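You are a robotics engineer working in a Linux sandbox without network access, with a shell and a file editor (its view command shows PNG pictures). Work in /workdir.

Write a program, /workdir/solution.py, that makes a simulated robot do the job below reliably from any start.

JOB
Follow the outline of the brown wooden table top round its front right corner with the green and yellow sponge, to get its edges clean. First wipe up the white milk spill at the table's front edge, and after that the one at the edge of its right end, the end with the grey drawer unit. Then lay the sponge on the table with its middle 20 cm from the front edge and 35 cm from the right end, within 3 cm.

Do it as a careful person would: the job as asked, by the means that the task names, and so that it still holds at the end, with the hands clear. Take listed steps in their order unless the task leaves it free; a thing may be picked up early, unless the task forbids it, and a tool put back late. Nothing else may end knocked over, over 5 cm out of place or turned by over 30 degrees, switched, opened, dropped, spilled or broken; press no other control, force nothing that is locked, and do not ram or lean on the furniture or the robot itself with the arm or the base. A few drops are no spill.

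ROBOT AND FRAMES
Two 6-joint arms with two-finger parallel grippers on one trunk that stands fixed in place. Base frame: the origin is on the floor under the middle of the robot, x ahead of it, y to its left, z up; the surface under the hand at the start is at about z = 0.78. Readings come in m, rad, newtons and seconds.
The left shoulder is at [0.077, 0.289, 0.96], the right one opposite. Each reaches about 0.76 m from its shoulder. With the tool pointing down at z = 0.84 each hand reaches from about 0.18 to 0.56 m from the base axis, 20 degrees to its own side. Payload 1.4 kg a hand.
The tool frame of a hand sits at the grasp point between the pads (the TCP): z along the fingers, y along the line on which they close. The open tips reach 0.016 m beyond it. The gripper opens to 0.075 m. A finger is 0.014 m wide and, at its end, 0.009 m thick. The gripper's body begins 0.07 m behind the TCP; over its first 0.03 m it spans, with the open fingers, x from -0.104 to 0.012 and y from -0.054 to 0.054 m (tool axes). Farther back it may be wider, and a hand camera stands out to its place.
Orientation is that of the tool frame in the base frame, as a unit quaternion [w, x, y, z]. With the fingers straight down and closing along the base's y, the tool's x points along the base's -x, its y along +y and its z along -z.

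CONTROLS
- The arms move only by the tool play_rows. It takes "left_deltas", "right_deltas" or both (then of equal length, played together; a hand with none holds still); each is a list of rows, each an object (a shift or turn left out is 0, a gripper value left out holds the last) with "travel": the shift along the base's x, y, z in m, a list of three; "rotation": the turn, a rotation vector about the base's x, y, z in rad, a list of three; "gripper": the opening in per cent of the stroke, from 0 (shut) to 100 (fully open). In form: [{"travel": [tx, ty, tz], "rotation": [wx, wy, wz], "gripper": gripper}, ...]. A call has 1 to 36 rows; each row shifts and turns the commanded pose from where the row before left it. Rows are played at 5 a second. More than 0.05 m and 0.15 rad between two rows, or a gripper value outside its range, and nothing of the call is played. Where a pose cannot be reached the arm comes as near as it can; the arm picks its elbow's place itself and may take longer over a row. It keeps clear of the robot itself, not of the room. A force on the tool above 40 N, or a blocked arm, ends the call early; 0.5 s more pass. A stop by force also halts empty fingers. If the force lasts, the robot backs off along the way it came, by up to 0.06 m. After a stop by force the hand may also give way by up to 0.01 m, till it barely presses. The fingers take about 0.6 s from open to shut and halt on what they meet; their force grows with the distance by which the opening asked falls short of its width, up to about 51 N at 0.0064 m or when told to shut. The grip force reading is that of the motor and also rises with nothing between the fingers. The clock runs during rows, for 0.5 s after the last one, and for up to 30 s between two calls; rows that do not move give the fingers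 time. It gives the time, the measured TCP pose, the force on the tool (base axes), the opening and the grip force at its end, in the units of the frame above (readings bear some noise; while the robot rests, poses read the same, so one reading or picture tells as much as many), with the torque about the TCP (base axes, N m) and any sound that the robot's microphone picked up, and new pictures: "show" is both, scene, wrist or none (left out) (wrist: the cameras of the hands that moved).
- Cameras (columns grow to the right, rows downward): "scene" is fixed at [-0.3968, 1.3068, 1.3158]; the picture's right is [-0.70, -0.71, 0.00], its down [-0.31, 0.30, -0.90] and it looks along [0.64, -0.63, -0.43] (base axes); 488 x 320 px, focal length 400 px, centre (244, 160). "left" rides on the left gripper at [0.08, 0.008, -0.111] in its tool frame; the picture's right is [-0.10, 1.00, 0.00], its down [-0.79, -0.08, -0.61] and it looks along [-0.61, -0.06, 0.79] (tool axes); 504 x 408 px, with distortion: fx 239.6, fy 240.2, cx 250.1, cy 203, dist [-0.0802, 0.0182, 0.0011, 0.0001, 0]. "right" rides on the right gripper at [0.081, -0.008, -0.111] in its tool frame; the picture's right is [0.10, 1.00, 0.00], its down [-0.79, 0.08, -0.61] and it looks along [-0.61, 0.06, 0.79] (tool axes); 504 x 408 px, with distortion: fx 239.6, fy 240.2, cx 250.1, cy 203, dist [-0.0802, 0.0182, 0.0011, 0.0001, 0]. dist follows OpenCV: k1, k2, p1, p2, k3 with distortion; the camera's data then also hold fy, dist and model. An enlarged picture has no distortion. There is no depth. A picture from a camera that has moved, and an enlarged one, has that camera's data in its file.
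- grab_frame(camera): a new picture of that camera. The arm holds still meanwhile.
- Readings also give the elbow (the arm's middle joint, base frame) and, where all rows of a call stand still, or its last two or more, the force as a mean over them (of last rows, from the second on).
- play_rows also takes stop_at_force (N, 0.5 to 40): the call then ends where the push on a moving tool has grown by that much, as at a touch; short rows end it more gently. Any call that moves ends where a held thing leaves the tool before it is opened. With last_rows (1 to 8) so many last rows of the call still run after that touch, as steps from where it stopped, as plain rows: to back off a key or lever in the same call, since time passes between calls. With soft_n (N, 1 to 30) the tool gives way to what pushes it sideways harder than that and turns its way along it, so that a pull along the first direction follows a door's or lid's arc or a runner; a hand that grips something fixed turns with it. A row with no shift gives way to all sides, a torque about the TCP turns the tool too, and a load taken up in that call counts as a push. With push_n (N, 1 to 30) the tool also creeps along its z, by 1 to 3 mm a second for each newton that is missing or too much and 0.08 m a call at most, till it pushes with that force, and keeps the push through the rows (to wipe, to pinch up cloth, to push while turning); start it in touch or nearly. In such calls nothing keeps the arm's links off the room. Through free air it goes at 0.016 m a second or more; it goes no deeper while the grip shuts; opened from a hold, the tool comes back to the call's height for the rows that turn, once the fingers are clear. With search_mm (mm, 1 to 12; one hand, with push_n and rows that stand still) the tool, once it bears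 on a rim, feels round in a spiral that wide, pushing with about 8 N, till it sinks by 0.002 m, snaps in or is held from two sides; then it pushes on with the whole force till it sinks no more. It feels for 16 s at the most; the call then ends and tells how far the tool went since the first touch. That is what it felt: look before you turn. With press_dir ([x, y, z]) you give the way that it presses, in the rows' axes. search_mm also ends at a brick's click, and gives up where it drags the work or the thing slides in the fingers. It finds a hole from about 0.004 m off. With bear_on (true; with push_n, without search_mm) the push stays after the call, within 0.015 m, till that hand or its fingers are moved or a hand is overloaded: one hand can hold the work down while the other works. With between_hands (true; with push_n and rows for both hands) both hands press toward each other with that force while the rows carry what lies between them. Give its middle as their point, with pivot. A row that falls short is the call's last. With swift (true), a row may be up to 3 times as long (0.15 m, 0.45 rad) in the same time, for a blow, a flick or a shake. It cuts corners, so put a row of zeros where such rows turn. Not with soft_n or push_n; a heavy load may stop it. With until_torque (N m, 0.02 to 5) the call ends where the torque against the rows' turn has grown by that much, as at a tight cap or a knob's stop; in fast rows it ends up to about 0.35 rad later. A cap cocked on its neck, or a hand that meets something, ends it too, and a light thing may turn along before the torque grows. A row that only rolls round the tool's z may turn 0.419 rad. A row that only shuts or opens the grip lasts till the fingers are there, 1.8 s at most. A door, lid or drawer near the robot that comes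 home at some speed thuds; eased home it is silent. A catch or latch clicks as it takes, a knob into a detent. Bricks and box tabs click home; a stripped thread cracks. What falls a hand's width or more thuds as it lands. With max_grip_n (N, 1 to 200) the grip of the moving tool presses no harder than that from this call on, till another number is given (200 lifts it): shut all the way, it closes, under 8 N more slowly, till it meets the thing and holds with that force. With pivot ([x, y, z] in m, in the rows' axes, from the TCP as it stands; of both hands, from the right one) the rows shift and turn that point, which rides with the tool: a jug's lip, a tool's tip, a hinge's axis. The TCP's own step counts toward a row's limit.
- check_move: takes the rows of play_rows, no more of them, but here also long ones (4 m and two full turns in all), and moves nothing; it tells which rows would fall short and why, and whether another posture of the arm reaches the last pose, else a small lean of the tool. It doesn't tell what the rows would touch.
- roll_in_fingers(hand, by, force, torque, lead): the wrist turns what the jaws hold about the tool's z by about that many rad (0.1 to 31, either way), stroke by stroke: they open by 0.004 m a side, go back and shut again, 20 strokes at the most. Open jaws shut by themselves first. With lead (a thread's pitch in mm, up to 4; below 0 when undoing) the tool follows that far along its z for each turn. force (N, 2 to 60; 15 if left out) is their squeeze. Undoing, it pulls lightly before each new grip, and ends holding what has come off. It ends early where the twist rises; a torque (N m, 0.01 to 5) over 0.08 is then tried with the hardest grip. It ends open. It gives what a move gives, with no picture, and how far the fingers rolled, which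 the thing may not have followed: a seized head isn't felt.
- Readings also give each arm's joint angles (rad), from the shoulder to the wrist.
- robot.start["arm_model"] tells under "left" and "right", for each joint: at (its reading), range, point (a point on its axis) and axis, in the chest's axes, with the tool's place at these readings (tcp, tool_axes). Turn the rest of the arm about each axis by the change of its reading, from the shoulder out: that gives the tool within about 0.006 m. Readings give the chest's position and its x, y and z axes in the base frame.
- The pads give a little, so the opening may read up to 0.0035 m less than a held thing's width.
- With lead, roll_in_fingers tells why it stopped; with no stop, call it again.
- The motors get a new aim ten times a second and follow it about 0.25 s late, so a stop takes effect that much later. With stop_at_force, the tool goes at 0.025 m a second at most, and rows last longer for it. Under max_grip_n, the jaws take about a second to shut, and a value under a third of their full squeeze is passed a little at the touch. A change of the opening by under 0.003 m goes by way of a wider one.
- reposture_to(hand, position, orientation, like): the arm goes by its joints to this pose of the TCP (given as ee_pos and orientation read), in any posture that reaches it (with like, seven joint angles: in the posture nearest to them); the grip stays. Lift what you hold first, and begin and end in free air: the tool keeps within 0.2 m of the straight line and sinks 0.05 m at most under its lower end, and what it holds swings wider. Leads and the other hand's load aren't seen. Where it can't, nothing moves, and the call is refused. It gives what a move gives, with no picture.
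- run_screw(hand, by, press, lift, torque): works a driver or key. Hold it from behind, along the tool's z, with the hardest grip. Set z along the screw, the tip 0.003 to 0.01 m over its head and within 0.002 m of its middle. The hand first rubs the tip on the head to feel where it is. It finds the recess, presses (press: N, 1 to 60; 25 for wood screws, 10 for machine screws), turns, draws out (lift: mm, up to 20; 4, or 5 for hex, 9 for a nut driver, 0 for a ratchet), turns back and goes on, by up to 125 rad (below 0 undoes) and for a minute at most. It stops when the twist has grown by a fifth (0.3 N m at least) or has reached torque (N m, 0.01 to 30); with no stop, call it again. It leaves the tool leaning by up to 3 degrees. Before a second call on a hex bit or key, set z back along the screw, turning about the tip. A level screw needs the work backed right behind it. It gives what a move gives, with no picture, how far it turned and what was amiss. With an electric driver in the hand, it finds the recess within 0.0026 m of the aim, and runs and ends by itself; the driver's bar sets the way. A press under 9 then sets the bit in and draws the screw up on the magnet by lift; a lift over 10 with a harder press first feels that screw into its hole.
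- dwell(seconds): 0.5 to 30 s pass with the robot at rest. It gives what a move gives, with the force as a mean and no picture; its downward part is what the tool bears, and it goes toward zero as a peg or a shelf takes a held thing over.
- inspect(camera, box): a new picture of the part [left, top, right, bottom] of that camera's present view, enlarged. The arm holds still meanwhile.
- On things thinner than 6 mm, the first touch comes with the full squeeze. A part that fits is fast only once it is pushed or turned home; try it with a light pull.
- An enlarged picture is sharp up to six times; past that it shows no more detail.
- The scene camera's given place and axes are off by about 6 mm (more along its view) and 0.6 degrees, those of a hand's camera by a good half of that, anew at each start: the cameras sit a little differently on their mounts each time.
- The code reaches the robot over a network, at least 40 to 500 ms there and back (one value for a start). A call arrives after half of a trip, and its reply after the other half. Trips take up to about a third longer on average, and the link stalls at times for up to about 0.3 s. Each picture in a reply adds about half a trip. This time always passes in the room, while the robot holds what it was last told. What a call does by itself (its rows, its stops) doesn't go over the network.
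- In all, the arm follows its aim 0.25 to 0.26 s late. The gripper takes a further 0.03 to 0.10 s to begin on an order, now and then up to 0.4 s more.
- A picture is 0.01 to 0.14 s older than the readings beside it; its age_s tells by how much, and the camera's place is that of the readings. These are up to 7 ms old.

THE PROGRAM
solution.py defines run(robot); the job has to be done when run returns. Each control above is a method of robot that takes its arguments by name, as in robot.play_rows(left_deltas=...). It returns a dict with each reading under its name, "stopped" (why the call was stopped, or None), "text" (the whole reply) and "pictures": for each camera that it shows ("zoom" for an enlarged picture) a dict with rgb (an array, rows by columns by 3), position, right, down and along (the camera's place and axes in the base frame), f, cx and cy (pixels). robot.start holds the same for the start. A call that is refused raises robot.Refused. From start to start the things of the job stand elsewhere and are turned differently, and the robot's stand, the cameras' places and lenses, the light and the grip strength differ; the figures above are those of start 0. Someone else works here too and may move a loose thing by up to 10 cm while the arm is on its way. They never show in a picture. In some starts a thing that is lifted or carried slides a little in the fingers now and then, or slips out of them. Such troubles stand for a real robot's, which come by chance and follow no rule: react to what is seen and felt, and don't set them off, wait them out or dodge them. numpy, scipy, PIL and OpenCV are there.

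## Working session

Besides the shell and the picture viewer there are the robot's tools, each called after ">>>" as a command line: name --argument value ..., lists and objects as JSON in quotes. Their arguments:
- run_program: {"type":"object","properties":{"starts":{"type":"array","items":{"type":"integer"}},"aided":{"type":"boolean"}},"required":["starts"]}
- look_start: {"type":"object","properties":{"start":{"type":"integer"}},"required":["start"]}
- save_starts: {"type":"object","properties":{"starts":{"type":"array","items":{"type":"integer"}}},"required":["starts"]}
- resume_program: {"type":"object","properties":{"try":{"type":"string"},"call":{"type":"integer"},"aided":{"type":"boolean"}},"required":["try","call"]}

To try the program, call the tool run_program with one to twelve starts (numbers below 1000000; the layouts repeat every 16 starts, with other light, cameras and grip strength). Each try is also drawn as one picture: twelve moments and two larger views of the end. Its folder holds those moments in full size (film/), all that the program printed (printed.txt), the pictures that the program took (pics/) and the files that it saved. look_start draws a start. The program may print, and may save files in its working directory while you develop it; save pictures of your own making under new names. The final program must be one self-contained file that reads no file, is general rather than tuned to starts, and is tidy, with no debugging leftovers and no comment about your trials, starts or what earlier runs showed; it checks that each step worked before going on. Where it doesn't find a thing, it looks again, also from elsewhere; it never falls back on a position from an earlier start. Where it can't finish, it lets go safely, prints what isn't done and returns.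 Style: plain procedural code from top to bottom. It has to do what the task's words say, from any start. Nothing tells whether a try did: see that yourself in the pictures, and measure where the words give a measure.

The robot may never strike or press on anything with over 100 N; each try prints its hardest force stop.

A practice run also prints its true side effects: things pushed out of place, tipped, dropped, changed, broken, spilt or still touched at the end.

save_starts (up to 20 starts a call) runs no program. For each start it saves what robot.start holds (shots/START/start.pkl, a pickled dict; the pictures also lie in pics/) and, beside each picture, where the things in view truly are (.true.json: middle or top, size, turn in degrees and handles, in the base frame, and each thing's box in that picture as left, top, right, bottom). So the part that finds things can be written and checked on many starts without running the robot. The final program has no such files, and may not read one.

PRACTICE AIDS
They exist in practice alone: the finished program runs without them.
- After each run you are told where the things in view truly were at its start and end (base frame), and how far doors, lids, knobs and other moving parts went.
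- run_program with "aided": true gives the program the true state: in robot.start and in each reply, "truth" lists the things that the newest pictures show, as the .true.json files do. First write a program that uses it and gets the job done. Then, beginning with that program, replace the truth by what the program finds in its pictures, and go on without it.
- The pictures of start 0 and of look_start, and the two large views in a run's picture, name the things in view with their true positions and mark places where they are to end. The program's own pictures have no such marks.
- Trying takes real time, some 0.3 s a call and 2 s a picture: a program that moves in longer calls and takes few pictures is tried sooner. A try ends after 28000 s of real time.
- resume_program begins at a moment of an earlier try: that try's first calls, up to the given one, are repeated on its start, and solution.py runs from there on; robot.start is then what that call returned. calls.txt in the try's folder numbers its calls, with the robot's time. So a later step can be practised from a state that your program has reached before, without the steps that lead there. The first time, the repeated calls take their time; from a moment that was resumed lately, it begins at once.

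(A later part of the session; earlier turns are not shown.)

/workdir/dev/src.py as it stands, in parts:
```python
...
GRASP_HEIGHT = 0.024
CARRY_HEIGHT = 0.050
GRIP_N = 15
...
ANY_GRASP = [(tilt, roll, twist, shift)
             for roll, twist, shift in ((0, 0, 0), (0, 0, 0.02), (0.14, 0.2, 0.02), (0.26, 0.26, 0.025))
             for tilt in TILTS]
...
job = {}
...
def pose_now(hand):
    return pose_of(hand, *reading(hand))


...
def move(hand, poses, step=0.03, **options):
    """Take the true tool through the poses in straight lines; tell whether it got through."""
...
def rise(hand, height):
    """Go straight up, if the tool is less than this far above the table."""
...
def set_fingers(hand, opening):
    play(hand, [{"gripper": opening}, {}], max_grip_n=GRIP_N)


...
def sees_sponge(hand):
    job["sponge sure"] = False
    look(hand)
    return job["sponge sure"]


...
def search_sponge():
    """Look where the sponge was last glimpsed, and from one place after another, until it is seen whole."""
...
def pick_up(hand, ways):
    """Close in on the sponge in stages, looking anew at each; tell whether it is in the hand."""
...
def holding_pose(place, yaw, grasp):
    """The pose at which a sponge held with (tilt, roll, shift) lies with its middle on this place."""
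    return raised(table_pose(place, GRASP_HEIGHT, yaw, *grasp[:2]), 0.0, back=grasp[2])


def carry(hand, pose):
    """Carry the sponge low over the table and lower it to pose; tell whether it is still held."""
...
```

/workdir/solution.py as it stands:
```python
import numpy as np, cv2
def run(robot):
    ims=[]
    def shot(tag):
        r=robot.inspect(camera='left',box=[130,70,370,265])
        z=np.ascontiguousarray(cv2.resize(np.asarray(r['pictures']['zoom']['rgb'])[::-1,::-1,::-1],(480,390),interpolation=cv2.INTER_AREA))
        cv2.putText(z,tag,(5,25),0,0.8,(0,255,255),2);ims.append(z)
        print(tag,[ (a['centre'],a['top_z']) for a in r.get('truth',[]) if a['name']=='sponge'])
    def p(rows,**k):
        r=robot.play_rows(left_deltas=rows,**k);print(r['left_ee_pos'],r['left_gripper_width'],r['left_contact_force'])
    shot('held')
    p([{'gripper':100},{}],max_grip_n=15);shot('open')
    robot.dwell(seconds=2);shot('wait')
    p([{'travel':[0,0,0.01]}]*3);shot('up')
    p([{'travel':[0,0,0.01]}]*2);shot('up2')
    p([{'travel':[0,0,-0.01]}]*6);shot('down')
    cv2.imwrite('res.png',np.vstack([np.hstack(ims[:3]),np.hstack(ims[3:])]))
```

View /workdir/runs/015_start6/res.png

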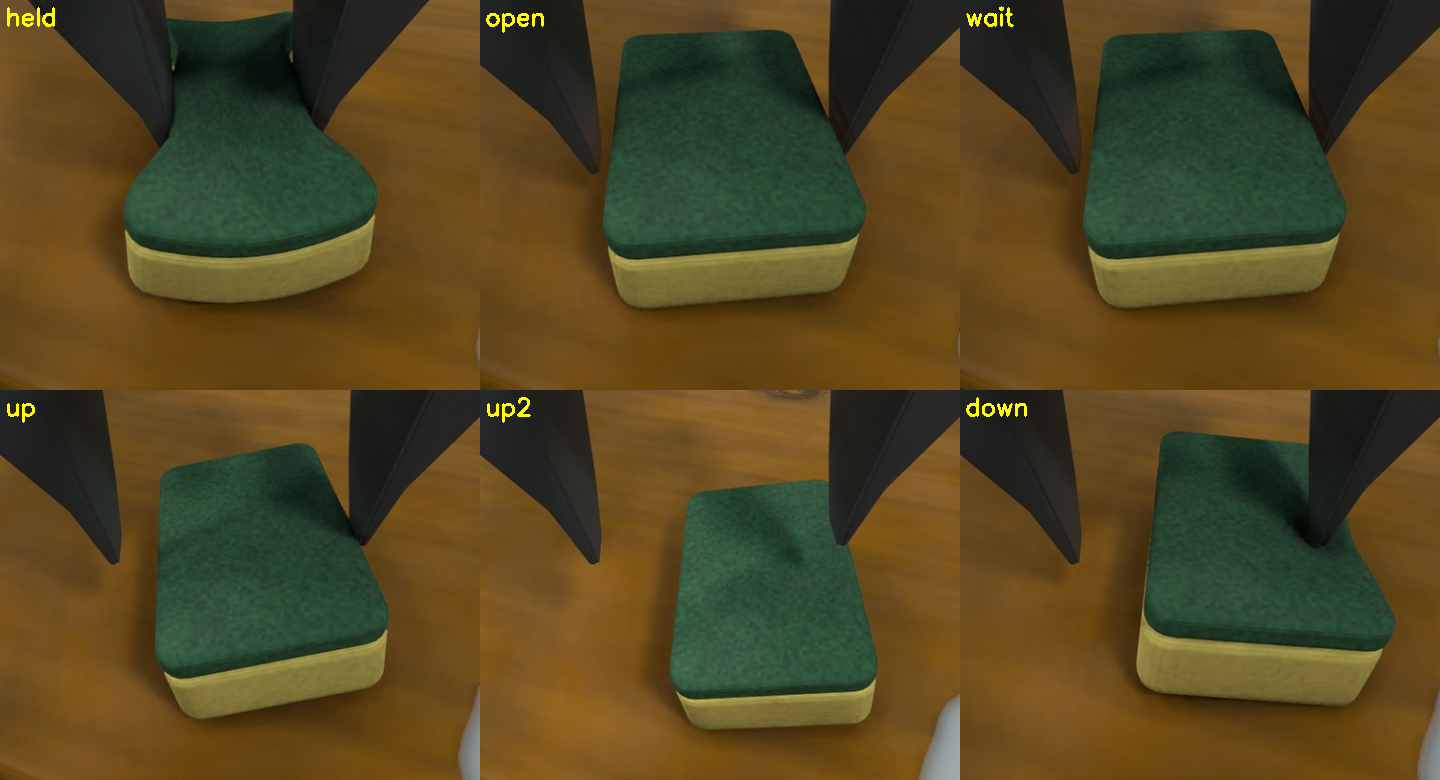

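```bash
cd /workdir && cat > dev/hook.py <<'E'

_run0=run
def tr(hand):
    r=job['robot'].grab_frame(camera=hand)
    t=[a for a in r['truth'] if a['name']=='sponge']
    return np.r_[t[0]['centre'],t[0]['top_z']] if t else np.full(4,np.nan)
def harness():
    global GRASP_HEIGHT,GRIP_N,CARRY_HEIGHT
    rng=np.random.default_rng(int(abs(job['estimate'][:2].sum())*1e7))
    hand='left';out=open('stats.txt','w')
    for k in range(22):
        tilt=rng.choice([10,28]);GRASP_HEIGHT=rng.choice([0.020,0.024]);GRIP_N=int(rng.choice([7,10,15]))
        search_sponge()
        ways=[(np.radians(tilt),0,0,0)]+ANY_GRASP
        if not pick_up(hand,ways): print('nopick',GRIP_N,job['reply'][hand+'_gripper_width'],job['reply'][hand+'_grip_force']);continue
        w=job['reply'][hand+'_gripper_width'];gf=job['reply'][hand+'_grip_force'];z0=pose_now(hand)[2]
        place=(0.085,0.46);ok=carry(hand,holding_pose(place,rng.uniform(-0.5,0.4),job['grasp']))
        pose=pose_now(hand);w2=job['reply'][hand+'_gripper_width']
        set_fingers(hand,100)
        a=tr(hand)
        rise(hand,0.075)
        b=tr(hand)
        print(round(np.degrees(job['grasp'][0])),GRASP_HEIGHT,GRIP_N,w,gf,w2,int(ok),round(pose[2]-z0,4),round(np.linalg.norm((b-a)[:2]),4),b[2],b[3],file=out,flush=True)
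        for n in range(4):
            if not b[3]>0.815: break
            move(hand,[pose],step=0.015);set_fingers(hand,60);set_fingers(hand,100);rise(hand,0.075);b=tr(hand);print('retry',k,n,b)
        job['sponge']=pose[[0,1,3]];sees_sponge(hand)
wipe_spills=harness
lay_sponge=lambda:None
E
cat dev/src.py dev/hook.py > solution.py
```

```text
(no output)
```

>>> run_program --starts '[1,2,3,4,5,6,9,10,13,14,15,7]' --aided true

```text
start 1: the program ran to its end; ended at 569 s after 542 calls; force stops 0; side effects: sponge was laid on the spill, not wiped over it; picture: runs/016_start1/film.png
truly, at the start (base frame, m): sponge middle [0.439, 0.214, 0.796]; table front strip top [0.457, 0.6, 0.78], turned -90.0 degrees; parcel scale tare button middle [0.626, -0.2, 0.844], slid to -0.0 (shut 0.0, open 0.002)
truly, at the end (base frame, m): sponge middle [0.424, 0.196, 0.796]; table front strip top [0.457, 0.6, 0.78], turned -90.0 degrees
truly, parts that move: parcel scale tare button slides from 0 (shut) to 2 (open) mm: -0 at the start, -0 to -0 on the way, -0 at the end
not done: wiping up the spill at the front; wiping up the spill at the end; following the outline round the corner; laying the sponge in its place

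start 2: the program ran to its end; ended at 685 s after 565 calls; force stops 0; side effects: sponge was laid on the spill, not wiped over it; picture: runs/016_start2/film.png
truly, at the start (base frame, m): sponge middle [0.523, 0.257, 0.796]; table front strip top [0.507, 0.6, 0.78], turned -90.0 degrees
truly, at the end (base frame, m): sponge middle [0.468, 0.191, 0.796]; table front strip top [0.507, 0.6, 0.78], turned -90.0 degrees
truly, parts that move: parcel scale tare button slides from 0 (shut) to 2 (open) mm: -0 at the start, -0 to -0 on the way, -0 at the end
not done: wiping up the spill at the front; wiping up the spill at the end; following the outline round the corner; laying the sponge in its place

start 3: the program ran to its end; ended at 615 s after 575 calls; force stops 0; side effects: sponge was laid on the spill, not wiped over it; picture: runs/016_start3/film.png
truly, at the start (base frame, m): sponge middle [0.453, 0.228, 0.796]; table front strip top [0.507, 0.65, 0.78], turned -90.0 degrees; parcel scale tare button middle [0.676, -0.15, 0.844], slid to -0.0 (shut 0.0, open 0.002)
truly, at the end (base frame, m): sponge middle [0.468, 0.245, 0.796]; table front strip top [0.507, 0.65, 0.78], turned -90.0 degrees
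truly, parts that move: parcel scale tare button slides from 0 (shut) to 2 (open) mm: -0 at the start, -0 to -0 on the way, -0 at the end
not done: wiping up the spill at the front; wiping up the spill at the end; following the outline round the corner; laying the sponge in its place

start 4: the program ran to its end; ended at 604 s after 554 calls; force stops 0; side effects: sponge was laid on the spill, not wiped over it; picture: runs/016_start4/film.png
truly, at the start (base frame, m): sponge middle [0.524, 0.223, 0.796]; table front strip top [0.457, 0.6, 0.78], turned -90.0 degrees; parcel scale tare button middle [0.626, -0.2, 0.844], slid to -0.0 (shut 0.0, open 0.002)
truly, at the end (base frame, m): sponge middle [0.416, 0.193, 0.796]; table front strip top [0.457, 0.6, 0.78], turned -90.0 degrees
truly, parts that move: parcel scale tare button slides from 0 (shut) to 2 (open) mm: -0 at the start, -0 to -0 on the way, -0 at the end; undo key slides from 0 (shut) to 3 (open) mm: -0 at the start, -0 to -0 on the way, -0 at the end; mode dial turns from -40 (shut) to 40 (open) degrees: -40 at the start, -40 to -40 on the way, -40 at the end; print key slides from 0 (shut) to 3 (open) mm: -0 at the start, -0 to -0 on the way, -0 at the end
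not done: wiping up the spill at the front; wiping up the spill at the end; following the outline round the corner; laying the sponge in its place

start 5: the program ran to its end; ended at 645 s after 554 calls; force stops 0; side effects: sponge was laid on the spill, not wiped over it; picture: runs/016_start5/film.png
truly, at the start (base frame, m): sponge middle [0.563, 0.083, 0.796]; table front strip top [0.457, 0.6, 0.78], turned -90.0 degrees; parcel scale tare button middle [0.626, -0.2, 0.844], slid to -0.0 (shut 0.0, open 0.002)
truly, at the end (base frame, m): sponge middle [0.417, 0.193, 0.796]; table front strip top [0.457, 0.6, 0.78], turned -90.0 degrees
truly, parts that move: parcel scale tare button slides from 0 (shut) to 2 (open) mm: -0 at the start, -0 to -0 on the way, -0 at the end; mode dial turns from -40 (shut) to 40 (open) degrees: -40 at the start, -40 to -40 on the way, -40 at the end; undo key slides from 0 (shut) to 3 (open) mm: -0 at the start, -0 to -0 on the way, -0 at the end; feed key slides from 0 (shut) to 3 (open) mm: -0 at the start, -0 to -0 on the way, -0 at the end
not done: wiping up the spill at the front; wiping up the spill at the end; following the outline round the corner; laying the sponge in its place

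start 6: the program ran to its end; ended at 626 s after 566 calls; force stops 0; side effects: sponge was laid on the spill, not wiped over it; picture: runs/016_start6/film.png
truly, at the start (base frame, m): sponge middle [0.56, 0.115, 0.796]; table front strip top [0.507, 0.6, 0.78], turned -90.0 degrees; parcel scale tare button middle [0.676, -0.2, 0.844], slid to -0.0 (shut 0.0, open 0.002)
truly, at the end (base frame, m): sponge middle [0.47, 0.194, 0.796]; table front strip top [0.507, 0.6, 0.78], turned -90.0 degrees
truly, parts that move: parcel scale tare button slides from 0 (shut) to 2 (open) mm: -0 at the start, -0 to -0 on the way, -0 at the end
not done: wiping up the spill at the front; wiping up the spill at the end; following the outline round the corner; laying the sponge in its place

start 9: the program ran to its end; ended at 585 s after 570 calls; force stops 0; side effects: sponge was laid on the spill, not wiped over it; picture: runs/016_start9/film.png
truly, at the start (base frame, m): sponge middle [0.513, 0.282, 0.796]; table front strip top [0.457, 0.6, 0.78], turned -90.0 degrees
truly, at the end (base frame, m): sponge middle [0.42, 0.19, 0.796]; table front strip top [0.457, 0.6, 0.78], turned -90.0 degrees
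truly, parts that move: parcel scale tare button slides from 0 (shut) to 2 (open) mm: -0 at the start, -0 to -0 on the way, -0 at the end; undo key slides from 0 (shut) to 3 (open) mm: -0 at the start, -0 to -0 on the way, -0 at the end; print key slides from 0 (shut) to 3 (open) mm: -0 at the start, -0 to -0 on the way, -0 at the end; mode dial turns from -40 (shut) to 40 (open) degrees: -40 at the start, -40 to -40 on the way, -40 at the end; terminal power switch turns from -12 (shut) to 12 (open) degrees: 12 at the start, 12 to 12 on the way, 12 at the end
retry 14 0 [0.426 0.198 0.796 0.812]
not done: wiping up the spill at the front; wiping up the spill at the end; following the outline round the corner; laying the sponge in its place

start 10: the program ran to its end; ended at 598 s after 569 calls; force stops 0; side effects: sponge was laid on the spill, not wiped over it; picture: runs/016_start10/film.png
truly, at the start (base frame, m): sponge middle [0.598, 0.152, 0.796]; table front strip top [0.507, 0.55, 0.78], turned -90.0 degrees
truly, at the end (base frame, m): sponge middle [0.468, 0.145, 0.796]; table front strip top [0.507, 0.55, 0.78], turned -90.0 degrees
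truly, parts that move: parcel scale tare button slides from 0 (shut) to 2 (open) mm: -0 at the start, -0 to -0 on the way, -0 at the end; undo key slides from 0 (shut) to 3 (open) mm: -0 at the start, -0 to -0 on the way, -0 at the end; mode dial turns from -40 (shut) to 40 (open) degrees: -40 at the start, -40 to -40 on the way, -40 at the end; terminal power switch turns from -12 (shut) to 12 (open) degrees: 12 at the start, 12 to 12 on the way, 12 at the end
not done: wiping up the spill at the front; wiping up the spill at the end; following the outline round the corner; laying the sponge in its place

start 13: the program ran to its end; ended at 583 s after 554 calls; force stops 0; side effects: sponge was laid on the spill, not wiped over it; picture: runs/016_start13/film.png
truly, at the start (base frame, m): sponge middle [0.392, 0.25, 0.796]; table front strip top [0.457, 0.65, 0.78], turned -90.0 degrees; parcel scale tare button middle [0.626, -0.15, 0.844], slid to -0.0 (shut 0.0, open 0.002)
truly, at the end (base frame, m): sponge middle [0.42, 0.245, 0.796]; table front strip top [0.457, 0.65, 0.78], turned -90.0 degrees
truly, parts that move: parcel scale tare button slides from 0 (shut) to 2 (open) mm: -0 at the start, -0 to -0 on the way, -0 at the end
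not done: wiping up the spill at the front; wiping up the spill at the end; following the outline round the corner; laying the sponge in its place

start 14: the program ran to its end; ended at 731 s after 596 calls; force stops 0; side effects: sponge was laid on the spill, not wiped over it; picture: runs/016_start14/film.png
truly, at the start (base frame, m): sponge middle [0.435, 0.237, 0.796]; table front strip top [0.507, 0.55, 0.78], turned -90.0 degrees
truly, at the end (base frame, m): sponge middle [0.475, 0.131, 0.796]; table front strip top [0.507, 0.55, 0.78], turned -90.0 degrees
truly, parts that move: parcel scale tare button slides from 0 (shut) to 2 (open) mm: -0 at the start, -0 to -0 on the way, -0 at the end
retry 6 0 [0.476 0.144 0.796 0.812]
retry 10 0 [0.484 0.12  0.796 0.812]
not done: wiping up the spill at the front; wiping up the spill at the end; following the outline round the corner; laying the sponge in its place

start 15: the program ran to its end; ended at 557 s after 551 calls; force stops 0; side effects: sponge was laid on the spill, not wiped over it; picture: runs/016_start15/film.png
truly, at the start (base frame, m): sponge middle [0.522, 0.3, 0.796]; table front strip top [0.457, 0.65, 0.78], turned -90.0 degrees; parcel scale tare button middle [0.626, -0.15, 0.844], slid to -0.0 (shut 0.0, open 0.002)
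truly, at the end (base frame, m): sponge middle [0.417, 0.246, 0.796]; table front strip top [0.457, 0.65, 0.78], turned -90.0 degrees
truly, parts that move: parcel scale tare button slides from 0 (shut) to 2 (open) mm: -0 at the start, -0 to -0 on the way, -0 at the end; undo key slides from 0 (shut) to 3 (open) mm: -0 at the start, -0 to -0 on the way, -0 at the end; mode dial turns from -40 (shut) to 40 (open) degrees: -40 at the start, -40 to -40 on the way, -40 at the end
not done: wiping up the spill at the front; wiping up the spill at the end; following the outline round the corner; laying the sponge in its place

start 7: the program ran to its end; ended at 616 s after 545 calls; force stops 0; side effects: sponge was laid on the spill, not wiped over it; picture: runs/016_start7/film.png
truly, at the start (base frame, m): sponge middle [0.396, 0.225, 0.796]; table front strip top [0.407, 0.6, 0.78], turned -90.0 degrees; parcel scale middle [0.695, -0.14, 0.97], turned -90.0 degrees
truly, at the end (base frame, m): sponge middle [0.369, 0.194, 0.796]; table front strip top [0.407, 0.6, 0.78], turned -90.0 degrees; rubber stamp middle [0.66, -0.41, 0.909], turned -80.0 degrees; ink pad middle [0.68, -0.55, 0.878], turned -90.0 degrees
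truly, parts that move: parcel scale tare button slides from 0 (shut) to 2 (open) mm: -0 at the start, -0 to -0 on the way, -0 at the end
not done: wiping up the spill at the front; wiping up the spill at the end; following the outline round the corner; laying the sponge in its place
```

```bash
cd /workdir; cat > dev/hs.py <<'E'
import glob,sys,numpy as np
A=np.vstack([np.loadtxt(f,ndmin=2) for f in glob.glob(f'/workdir/runs/{sys.argv[1]}_*/stats.txt') if open(f).read()])
print(len(A))
for key in sorted({tuple(a[:3]) for a in A}):
    B=A[(A[:,:3]==key).all(1)]
    print(np.array(key).tolist(),len(B),'w %.4f f %.1f w2 %.4f ok %.2f dz %.4f'%tuple(B[:,3:8].mean(0)),'moved>2mm',(B[:,8]>0.002).sum(),'hang',(B[:,10]>0.815).sum())
E
python dev/hs.py 016
```

```text
264
[10.0, 0.02, 7.0] 20 w 0.0557 f 4.6 w2 0.0550 ok 1.00 dz 0.0104 moved>2mm 2 hang 1
[10.0, 0.02, 10.0] 13 w 0.0514 f 6.4 w2 0.0490 ok 1.00 dz 0.0105 moved>2mm 0 hang 0
[10.0, 0.02, 15.0] 27 w 0.0416 f 9.3 w2 0.0389 ok 1.00 dz 0.0107 moved>2mm 0 hang 0
[10.0, 0.024, 7.0] 18 w 0.0556 f 4.4 w2 0.0537 ok 1.00 dz 0.0110 moved>2mm 0 hang 0
[10.0, 0.024, 10.0] 20 w 0.0495 f 6.3 w2 0.0470 ok 1.00 dz 0.0103 moved>2mm 2 hang 2
[10.0, 0.024, 15.0] 25 w 0.0397 f 9.2 w2 0.0366 ok 1.00 dz 0.0105 moved>2mm 0 hang 0
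[22.0, 0.024, 10.0] 1 w 0.0483 f 6.3 w2 0.0429 ok 1.00 dz 0.0148 moved>2mm 0 hang 0
[28.0, 0.02, 7.0] 23 w 0.0545 f 4.7 w2 0.0533 ok 1.00 dz 0.0097 moved>2mm 0 hang 0
[28.0, 0.02, 10.0] 19 w 0.0493 f 6.4 w2 0.0472 ok 1.00 dz 0.0090 moved>2mm 0 hang 0
[28.0, 0.02, 15.0] 33 w 0.0393 f 9.1 w2 0.0367 ok 1.00 dz 0.0077 moved>2mm 0 hang 0
[28.0, 0.024, 7.0] 21 w 0.0532 f 4.5 w2 0.0506 ok 1.00 dz 0.0071 moved>2mm 0 hang 0
[28.0, 0.024, 10.0] 25 w 0.0459 f 6.3 w2 0.0430 ok 0.96 dz 0.0092 moved>2mm 0 hang 0
[28.0, 0.024, 15.0] 19 w 0.0357 f 9.3 w2 0.0328 ok 1.00 dz 0.0067 moved>2mm 1 hang 0
```

```bash
cd /workdir; wc -l dev/src.py; cat dev/mk.sh; sed -n 1,330p dev/src.py
```

```text
915 dev/src.py
cat /workdir/dev/src.py /workdir/dev/wrap.py > /workdir/solution.py
"""Wipe two milk spills along a table's outline with a sponge, then lay the sponge down.

The arms do not stand quite where they read, so every hand picture also refines one estimate of
the table, the spills and each arm's errors. A pose is [x, y, z, yaw, tilt, roll] of the true tool
in the base frame; tilt swings the fingers forward, which lengthens the reach. A place on the
table is (distance from the front edge, distance from the right end).
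"""
import cv2
import numpy as np
from scipy.optimize import least_squares
from scipy.spatial.transform import Rotation

GOAL = np.array([0.20, 0.35])
TABLE_HEIGHT = 0.78
EDGE_PROFILE = ((0.010, -0.001), (0.001, -0.012), (0.001, -0.025))  # inset, height
SPONGE_HALF = np.array([0.045, 0.0305])
SPONGE_HEIGHT = 0.032
SPONGE_ROUNDING = 0.007
FINGERTIP = (0.003, 0.0026, 0.016)  # in the tool frame; y counts from the pad's face

CAMERA = np.array([0.081, 0.0, -0.111])  # in the tool frame
SHELF = (0.195, 0.885)  # a hand camera clears the robot's own shelf beyond this x or above this z

GRASP_HEIGHT = 0.024
CARRY_HEIGHT = 0.050
GRIP_N = 15
PRESS_N = 2
SLACK = 0.010  # how far an arm has to stay from full stretch
TILTS = np.radians([10, 16, 22, 28, 35])

# Ways to take the sponge, easiest first: tilt, roll, twist, and a shift towards its near end.
ANY_GRASP = [(tilt, roll, twist, shift)
             for roll, twist, shift in ((0, 0, 0), (0, 0, 0.02), (0.14, 0.2, 0.02), (0.26, 0.26, 0.025))
             for tilt in TILTS]

HANDS = ("left", "right")
OTHER = {"left": "right", "right": "left"}
JOINTS = [0, 1, 3, 4, 5, 6]
FINGERS_DOWN = np.diag([-1.0, 1.0, -1.0])
REST = {"left": np.array([0.25, 0.42, 0.97, 0.0, 0.3, 0.0]),
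        "right": np.array([0.25, -0.40, 0.97, 0.0, 0.3, 0.0])}

# The estimate: the table's corner (x, y, z, yaw), the spills' middles, and for each arm six joint
# offsets, a shift of the hand, and a shift and a turn of the camera on its mount.
SPILL = {"front": slice(4, 6), "end": slice(6, 8)}
ARM = {"left": slice(8, 23), "right": slice(23, 38)}
ARM_SPREAD = [0.015, 0.015, 0.015, 0.04, 0.04, 0.08] + [0.005] * 3 + [0.003] * 3 + [0.006] * 3
SPREAD = np.array([0.2, 0.2, 0.008, 0.2] + [0.2] * 4 + ARM_SPREAD * 2)
JOINT_PLAY = np.array([0.004, 0.004, 0.003, 0.006, 0.006, 0.006])
ACROSS = {"front": 0, "end": 1}  # the table coordinate that runs across each edge

job = {}


# ---------------------------------------------------------------- geometry

def turn(vector):
    return cv2.Rodrigues(np.asarray(vector, float))[0]


def turn_between(start, end):
    return Rotation.from_matrix(end @ start.T).as_rotvec()


def flat_turn(angle):
    return np.array([[np.cos(angle), -np.sin(angle)], [np.sin(angle), np.cos(angle)]])


def wrap(angle, period=2 * np.pi):
    return (angle + period / 2) % period - period / 2


def axes_of(pose):
    return Rotation.from_euler("ZYX", [pose[3], -pose[4], pose[5]]).as_matrix() @ FINGERS_DOWN


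def raised(pose, height, back=0.0):
    return pose + [-back * np.cos(pose[3]), -back * np.sin(pose[3]), height, 0, 0, 0]


def to_table(points, estimate=None):
    table = job["estimate"] if estimate is None else estimate
    return (points - table[:2]) @ flat_turn(table[3])


def to_base(places):
    return job["estimate"][:2] + np.asarray(places) @ flat_turn(job["estimate"][3]).T


def table_pose(place, height, yaw, tilt, roll=0.0):
    return np.r_[to_base(place), job["estimate"][2] + height, job["estimate"][3] + yaw, tilt, roll]


def polygon_middle(points):
    following = np.roll(points, -1, axis=0)
    cross = points[:, 0] * following[:, 1] - following[:, 0] * points[:, 1]
    return (points + following).T @ cross / (3 * cross.sum())


def outside_sponge(points, sponge):
    """Signed distance of points from the outline of a sponge at (x, y, yaw)."""
    beyond = np.abs((points - sponge[:2]) @ flat_turn(sponge[2])) - SPONGE_HALF + SPONGE_ROUNDING
    return np.linalg.norm(np.maximum(beyond, 0), axis=1) + np.minimum(beyond.max(axis=1), 0) - SPONGE_ROUNDING


# ---------------------------------------------------------------- arm model

def read_arm_model(start, hand):
    model, chest = start["arm_model"][hand], np.array(start["chest position"])
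    axes = np.array(model["axis"])[JOINTS]
    return {"at": np.array(model["at"])[JOINTS], "range": np.array(model["range"])[JOINTS],
            "points": np.array(model["point"])[JOINTS] + chest,
            "axes": axes / np.linalg.norm(axes, axis=1, keepdims=True),
            "tcp": np.array(model["tcp"]) + chest,
            "tool": Rotation.from_matrix(np.array(model["tool_axes"]).T).as_matrix()}


def forward(hand, joints):
    """Tool position, tool axes, Jacobian and joint places at these joint angles."""
    model = job["model"][hand]
    rotation, shift, axes, points = np.eye(3), np.zeros(3), [], []
    for axis, point, angle in zip(model["axes"], model["points"], joints - model["at"]):
        axes.append(rotation @ axis)
        points.append(rotation @ point + shift)
        rotation = rotation @ turn(axis * angle)
        shift = points[-1] - rotation @ point
    position, axes, points = rotation @ model["tcp"] + shift, np.array(axes), np.array(points)
    return position, rotation @ model["tool"], np.vstack([np.cross(axes, position - points).T, axes.T]), points


def true_tool(position, axes, jacobian, errors):
    """Where a tool that reads (position, axes) truly is."""
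    twist = jacobian @ errors[:6]
    return position + twist[:3] + axes @ errors[6:9], turn(twist[3:]) @ axes


def solve_arm(hand, pose):
    """The reading (position, axes) that puts the true tool at pose, and the reach to spare there."""
    model, errors = job["model"][hand], job["estimate"][ARM[hand]]
    wanted, weight = axes_of(pose), np.array([1, 1, 1, 0.3, 0.3, 0.3])
    joints = model["at"].copy()
    for _ in range(30):
        position, axes, jacobian, points = forward(hand, joints)
        true_position, true_axes = true_tool(position, axes, jacobian, errors)
        miss = weight * np.r_[pose[:3] - true_position, turn_between(true_axes, wanted)]
        if np.linalg.norm(miss) < 3e-4:
            break
        scaled = weight[:, None] * jacobian
        step = scaled.T @ np.linalg.solve(scaled @ scaled.T + 1e-4 * np.eye(6), miss)
        joints = np.clip(joints + step * min(1, 0.5 / np.abs(step).max()),
                         model["range"][:, 0] + 0.05, model["range"][:, 1] - 0.05)
    shoulder, elbow, wrist = points[1:4]
    spare = np.linalg.norm(elbow - shoulder) + np.linalg.norm(wrist - elbow) - np.linalg.norm(wrist - shoulder)
    if np.linalg.norm(miss) > 0.002:
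        spare = -np.linalg.norm(miss)
    return position + pose[:3] - true_position, wanted @ true_axes.T @ axes, spare


def spare_reach(hand, *poses):
    """The least reach to spare over the poses; below zero if one is out of reach or meets the shelf."""
    spares = []
    for pose in poses:
        position, axes, spare = solve_arm(hand, pose)
        cameras = np.array([position + axes @ CAMERA, pose[:3] + axes_of(pose) @ CAMERA])
        clearance = (cameras[:, [0, 2]] - SHELF).max(axis=1).min()
        spares.append(spare if clearance > 0 else min(spare, clearance))
    return min(spares)


def outward(hand, point):
    """The direction from the hand's shoulder to a point."""
    offset = point[:2] - job["model"][hand]["points"][0][:2]
    return np.arctan2(offset[1], offset[0])


# ---------------------------------------------------------------- motion

def reading(hand):
    w, x, y, z = job["reply"][hand + "_orientation"]
    return np.array(job["reply"][hand + "_ee_pos"]), Rotation.from_quat([x, y, z, w]).as_matrix()


def jacobian_now(hand):
    return forward(hand, np.array(job["reply"][hand + "_joint angles"])[JOINTS])[2]


def pose_of(hand, position, axes):
    position, axes = true_tool(position, axes, jacobian_now(hand), job["estimate"][ARM[hand]])
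    yaw, pitch, roll = Rotation.from_matrix(axes @ FINGERS_DOWN).as_euler("ZYX")
    return np.r_[position, yaw, -pitch, roll]


def pose_now(hand):
    return pose_of(hand, *reading(hand))


def play(hand, rows, **options):
    """Play rows; tell whether they all ran."""
    for first in range(0, len(rows), 36):
        reply = job["robot"].play_rows(**{hand + "_deltas": rows[first:first + 36]}, **options)
        job["reply"] = reply
        if reply["stopped"] or "out of reach" in reply["text"]:
            job["aim"][hand] = reading(hand)
            return False
    return True


def move(hand, poses, step=0.03, **options):
    """Take the true tool through the poses in straight lines; tell whether it got through."""
    position, axes = job["aim"][hand]
    last, rows = pose_of(hand, position, axes), []
    for pose in poses:
        count = int(np.ceil(max(np.linalg.norm((pose - last)[:3]) / step, np.abs(pose - last)[3:].sum() / 0.1, 1)))
        for between in np.linspace(last, pose, count + 1)[1:]:
            next_position, next_axes, _ = solve_arm(hand, between)
            rows += split_row(next_position - position, turn_between(axes, next_axes))
            position, axes = next_position, next_axes
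        last = pose
    job["aim"][hand] = position, axes
    return play(hand, rows, **options)


def split_row(travel, rotation):
    count = int(max(np.linalg.norm(travel) / 0.045, np.linalg.norm(rotation) / 0.14)) + 1
    return [{"travel": (travel / count).tolist(), "rotation": (rotation / count).tolist()}] * count


def settle(hand, tolerance=0.003):
    """Take out what the soft joints leave between the aim and the reading, without bearing down hard."""
    room_below = 0.015
    for _ in range(3):
        (position, axes), (aim, aim_axes) = reading(hand), job["aim"][hand]
        travel, rotation = aim - position, turn_between(axes, aim_axes)
        travel[2] = max(travel[2], -room_below)
        room_below += travel[2]
        if np.linalg.norm(travel) < tolerance and np.linalg.norm(rotation) < 0.03:
            return
        if not play(hand, split_row(travel, rotation)):
            return


def rise(hand, height):
    """Go straight up, if the tool is less than this far above the table."""
    pose = pose_now(hand)
    lift = job["estimate"][2] + height - pose[2]
    if lift > 0.01:
        move(hand, [raised(pose, lift)], step=0.015)
        settle(hand, 0.008)


def go_to_rest(hand):
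    if np.linalg.norm(pose_now(hand)[:3] - REST[hand][:3]) > 0.04:
        rise(hand, 0.10)
        move(hand, [REST[hand]])


def set_fingers(hand, opening):
    play(hand, [{"gripper": opening}, {}], max_grip_n=GRIP_N)


def holds_sponge(hand):
    reply = job["reply"]
    return 0.012 < reply[hand + "_gripper_width"] < 0.062 and reply[hand + "_grip_force"] > 2


# ---------------------------------------------------------------- pictures

def grown(mask, pixels):
    kernel = cv2.getStructuringElement(cv2.MORPH_ELLIPSE, (2 * pixels + 1, 2 * pixels + 1))
    return cv2.dilate(mask.astype(np.uint8), kernel) > 0


def cleaned(mask):
    kernel = np.ones((3, 3), np.uint8)
    mask = cv2.morphologyEx(mask.astype(np.uint8), cv2.MORPH_CLOSE, kernel)
    return cv2.morphologyEx(mask, cv2.MORPH_OPEN, kernel) > 0


def blobs(mask, least):
    count, labels, stats, _ = cv2.connectedComponentsWithStats(mask.astype(np.uint8))
    return [labels == k for k in range(1, count) if stats[k, cv2.CC_STAT_AREA] >= least]


def outline(mask):
    contours, _ = cv2.findContours(mask.astype(np.uint8), cv2.RETR_EXTERNAL, cv2.CHAIN_APPROX_NONE)
    return max(contours, key=len)[:, 0]


def inward(mask, pixels):
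    """Unit directions in the picture that lead from these outline pixels into the mask."""
    smooth = cv2.GaussianBlur(mask.astype(np.float32), (0, 0), 2.5)
    slope = np.stack([cv2.Sobel(smooth, cv2.CV_32F, 1, 0), cv2.Sobel(smooth, cv2.CV_32F, 0, 1)], axis=-1)
    slope = slope[pixels[:, 1], pixels[:, 0]]
    return slope / (np.linalg.norm(slope, axis=1, keepdims=True) + 1e-9)


def spread_out(items, count):
    return items[np.linspace(0, len(items) - 1, min(count, len(items))).astype(int)]


def rays_of(view, pixels):
    flat = cv2.undistortPoints(np.asarray(pixels, float).reshape(-1, 1, 2), view["lens"], view["dist"])
    return np.c_[flat.reshape(-1, 2), np.ones(len(pixels))]


def pixels_of(view, camera, points):
    local = (points - camera[0]) @ camera[1]
    local[:, 2] = np.maximum(local[:, 2], 0.5 * np.linalg.norm(local[:, :2], axis=1))
    return cv2.projectPoints(local, np.zeros(3), np.zeros(3), view["lens"], view["dist"])[0][:, 0]


def hits(camera, rays, height):
    """Where rays of a camera meet the level plane at this height."""
    directions = rays @ camera[1].T
    return camera[0][:2] + directions[:, :2] * ((height - camera[0][2]) / np.minimum(directions[:, 2:], -1e-3))


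def blur_on_table(view, camera, points):
    """How uncertain points on the table are, from the size of a pixel there."""
    height = camera[0][2] - job["estimate"][2]
    squared = ((points - camera[0][:2]) ** 2).sum(axis=-1) + height ** 2
    return 0.0008 + squared / height / view["lens"][0, 0]


def camera_on_tool(view, errors):
    return view["mount"][0] + errors[9:12], turn(errors[12:15]) @ view["mount"][1]


def camera_of(view, estimate, joint_play=0.0):
    """The true place and axes of the camera that took a view."""
```

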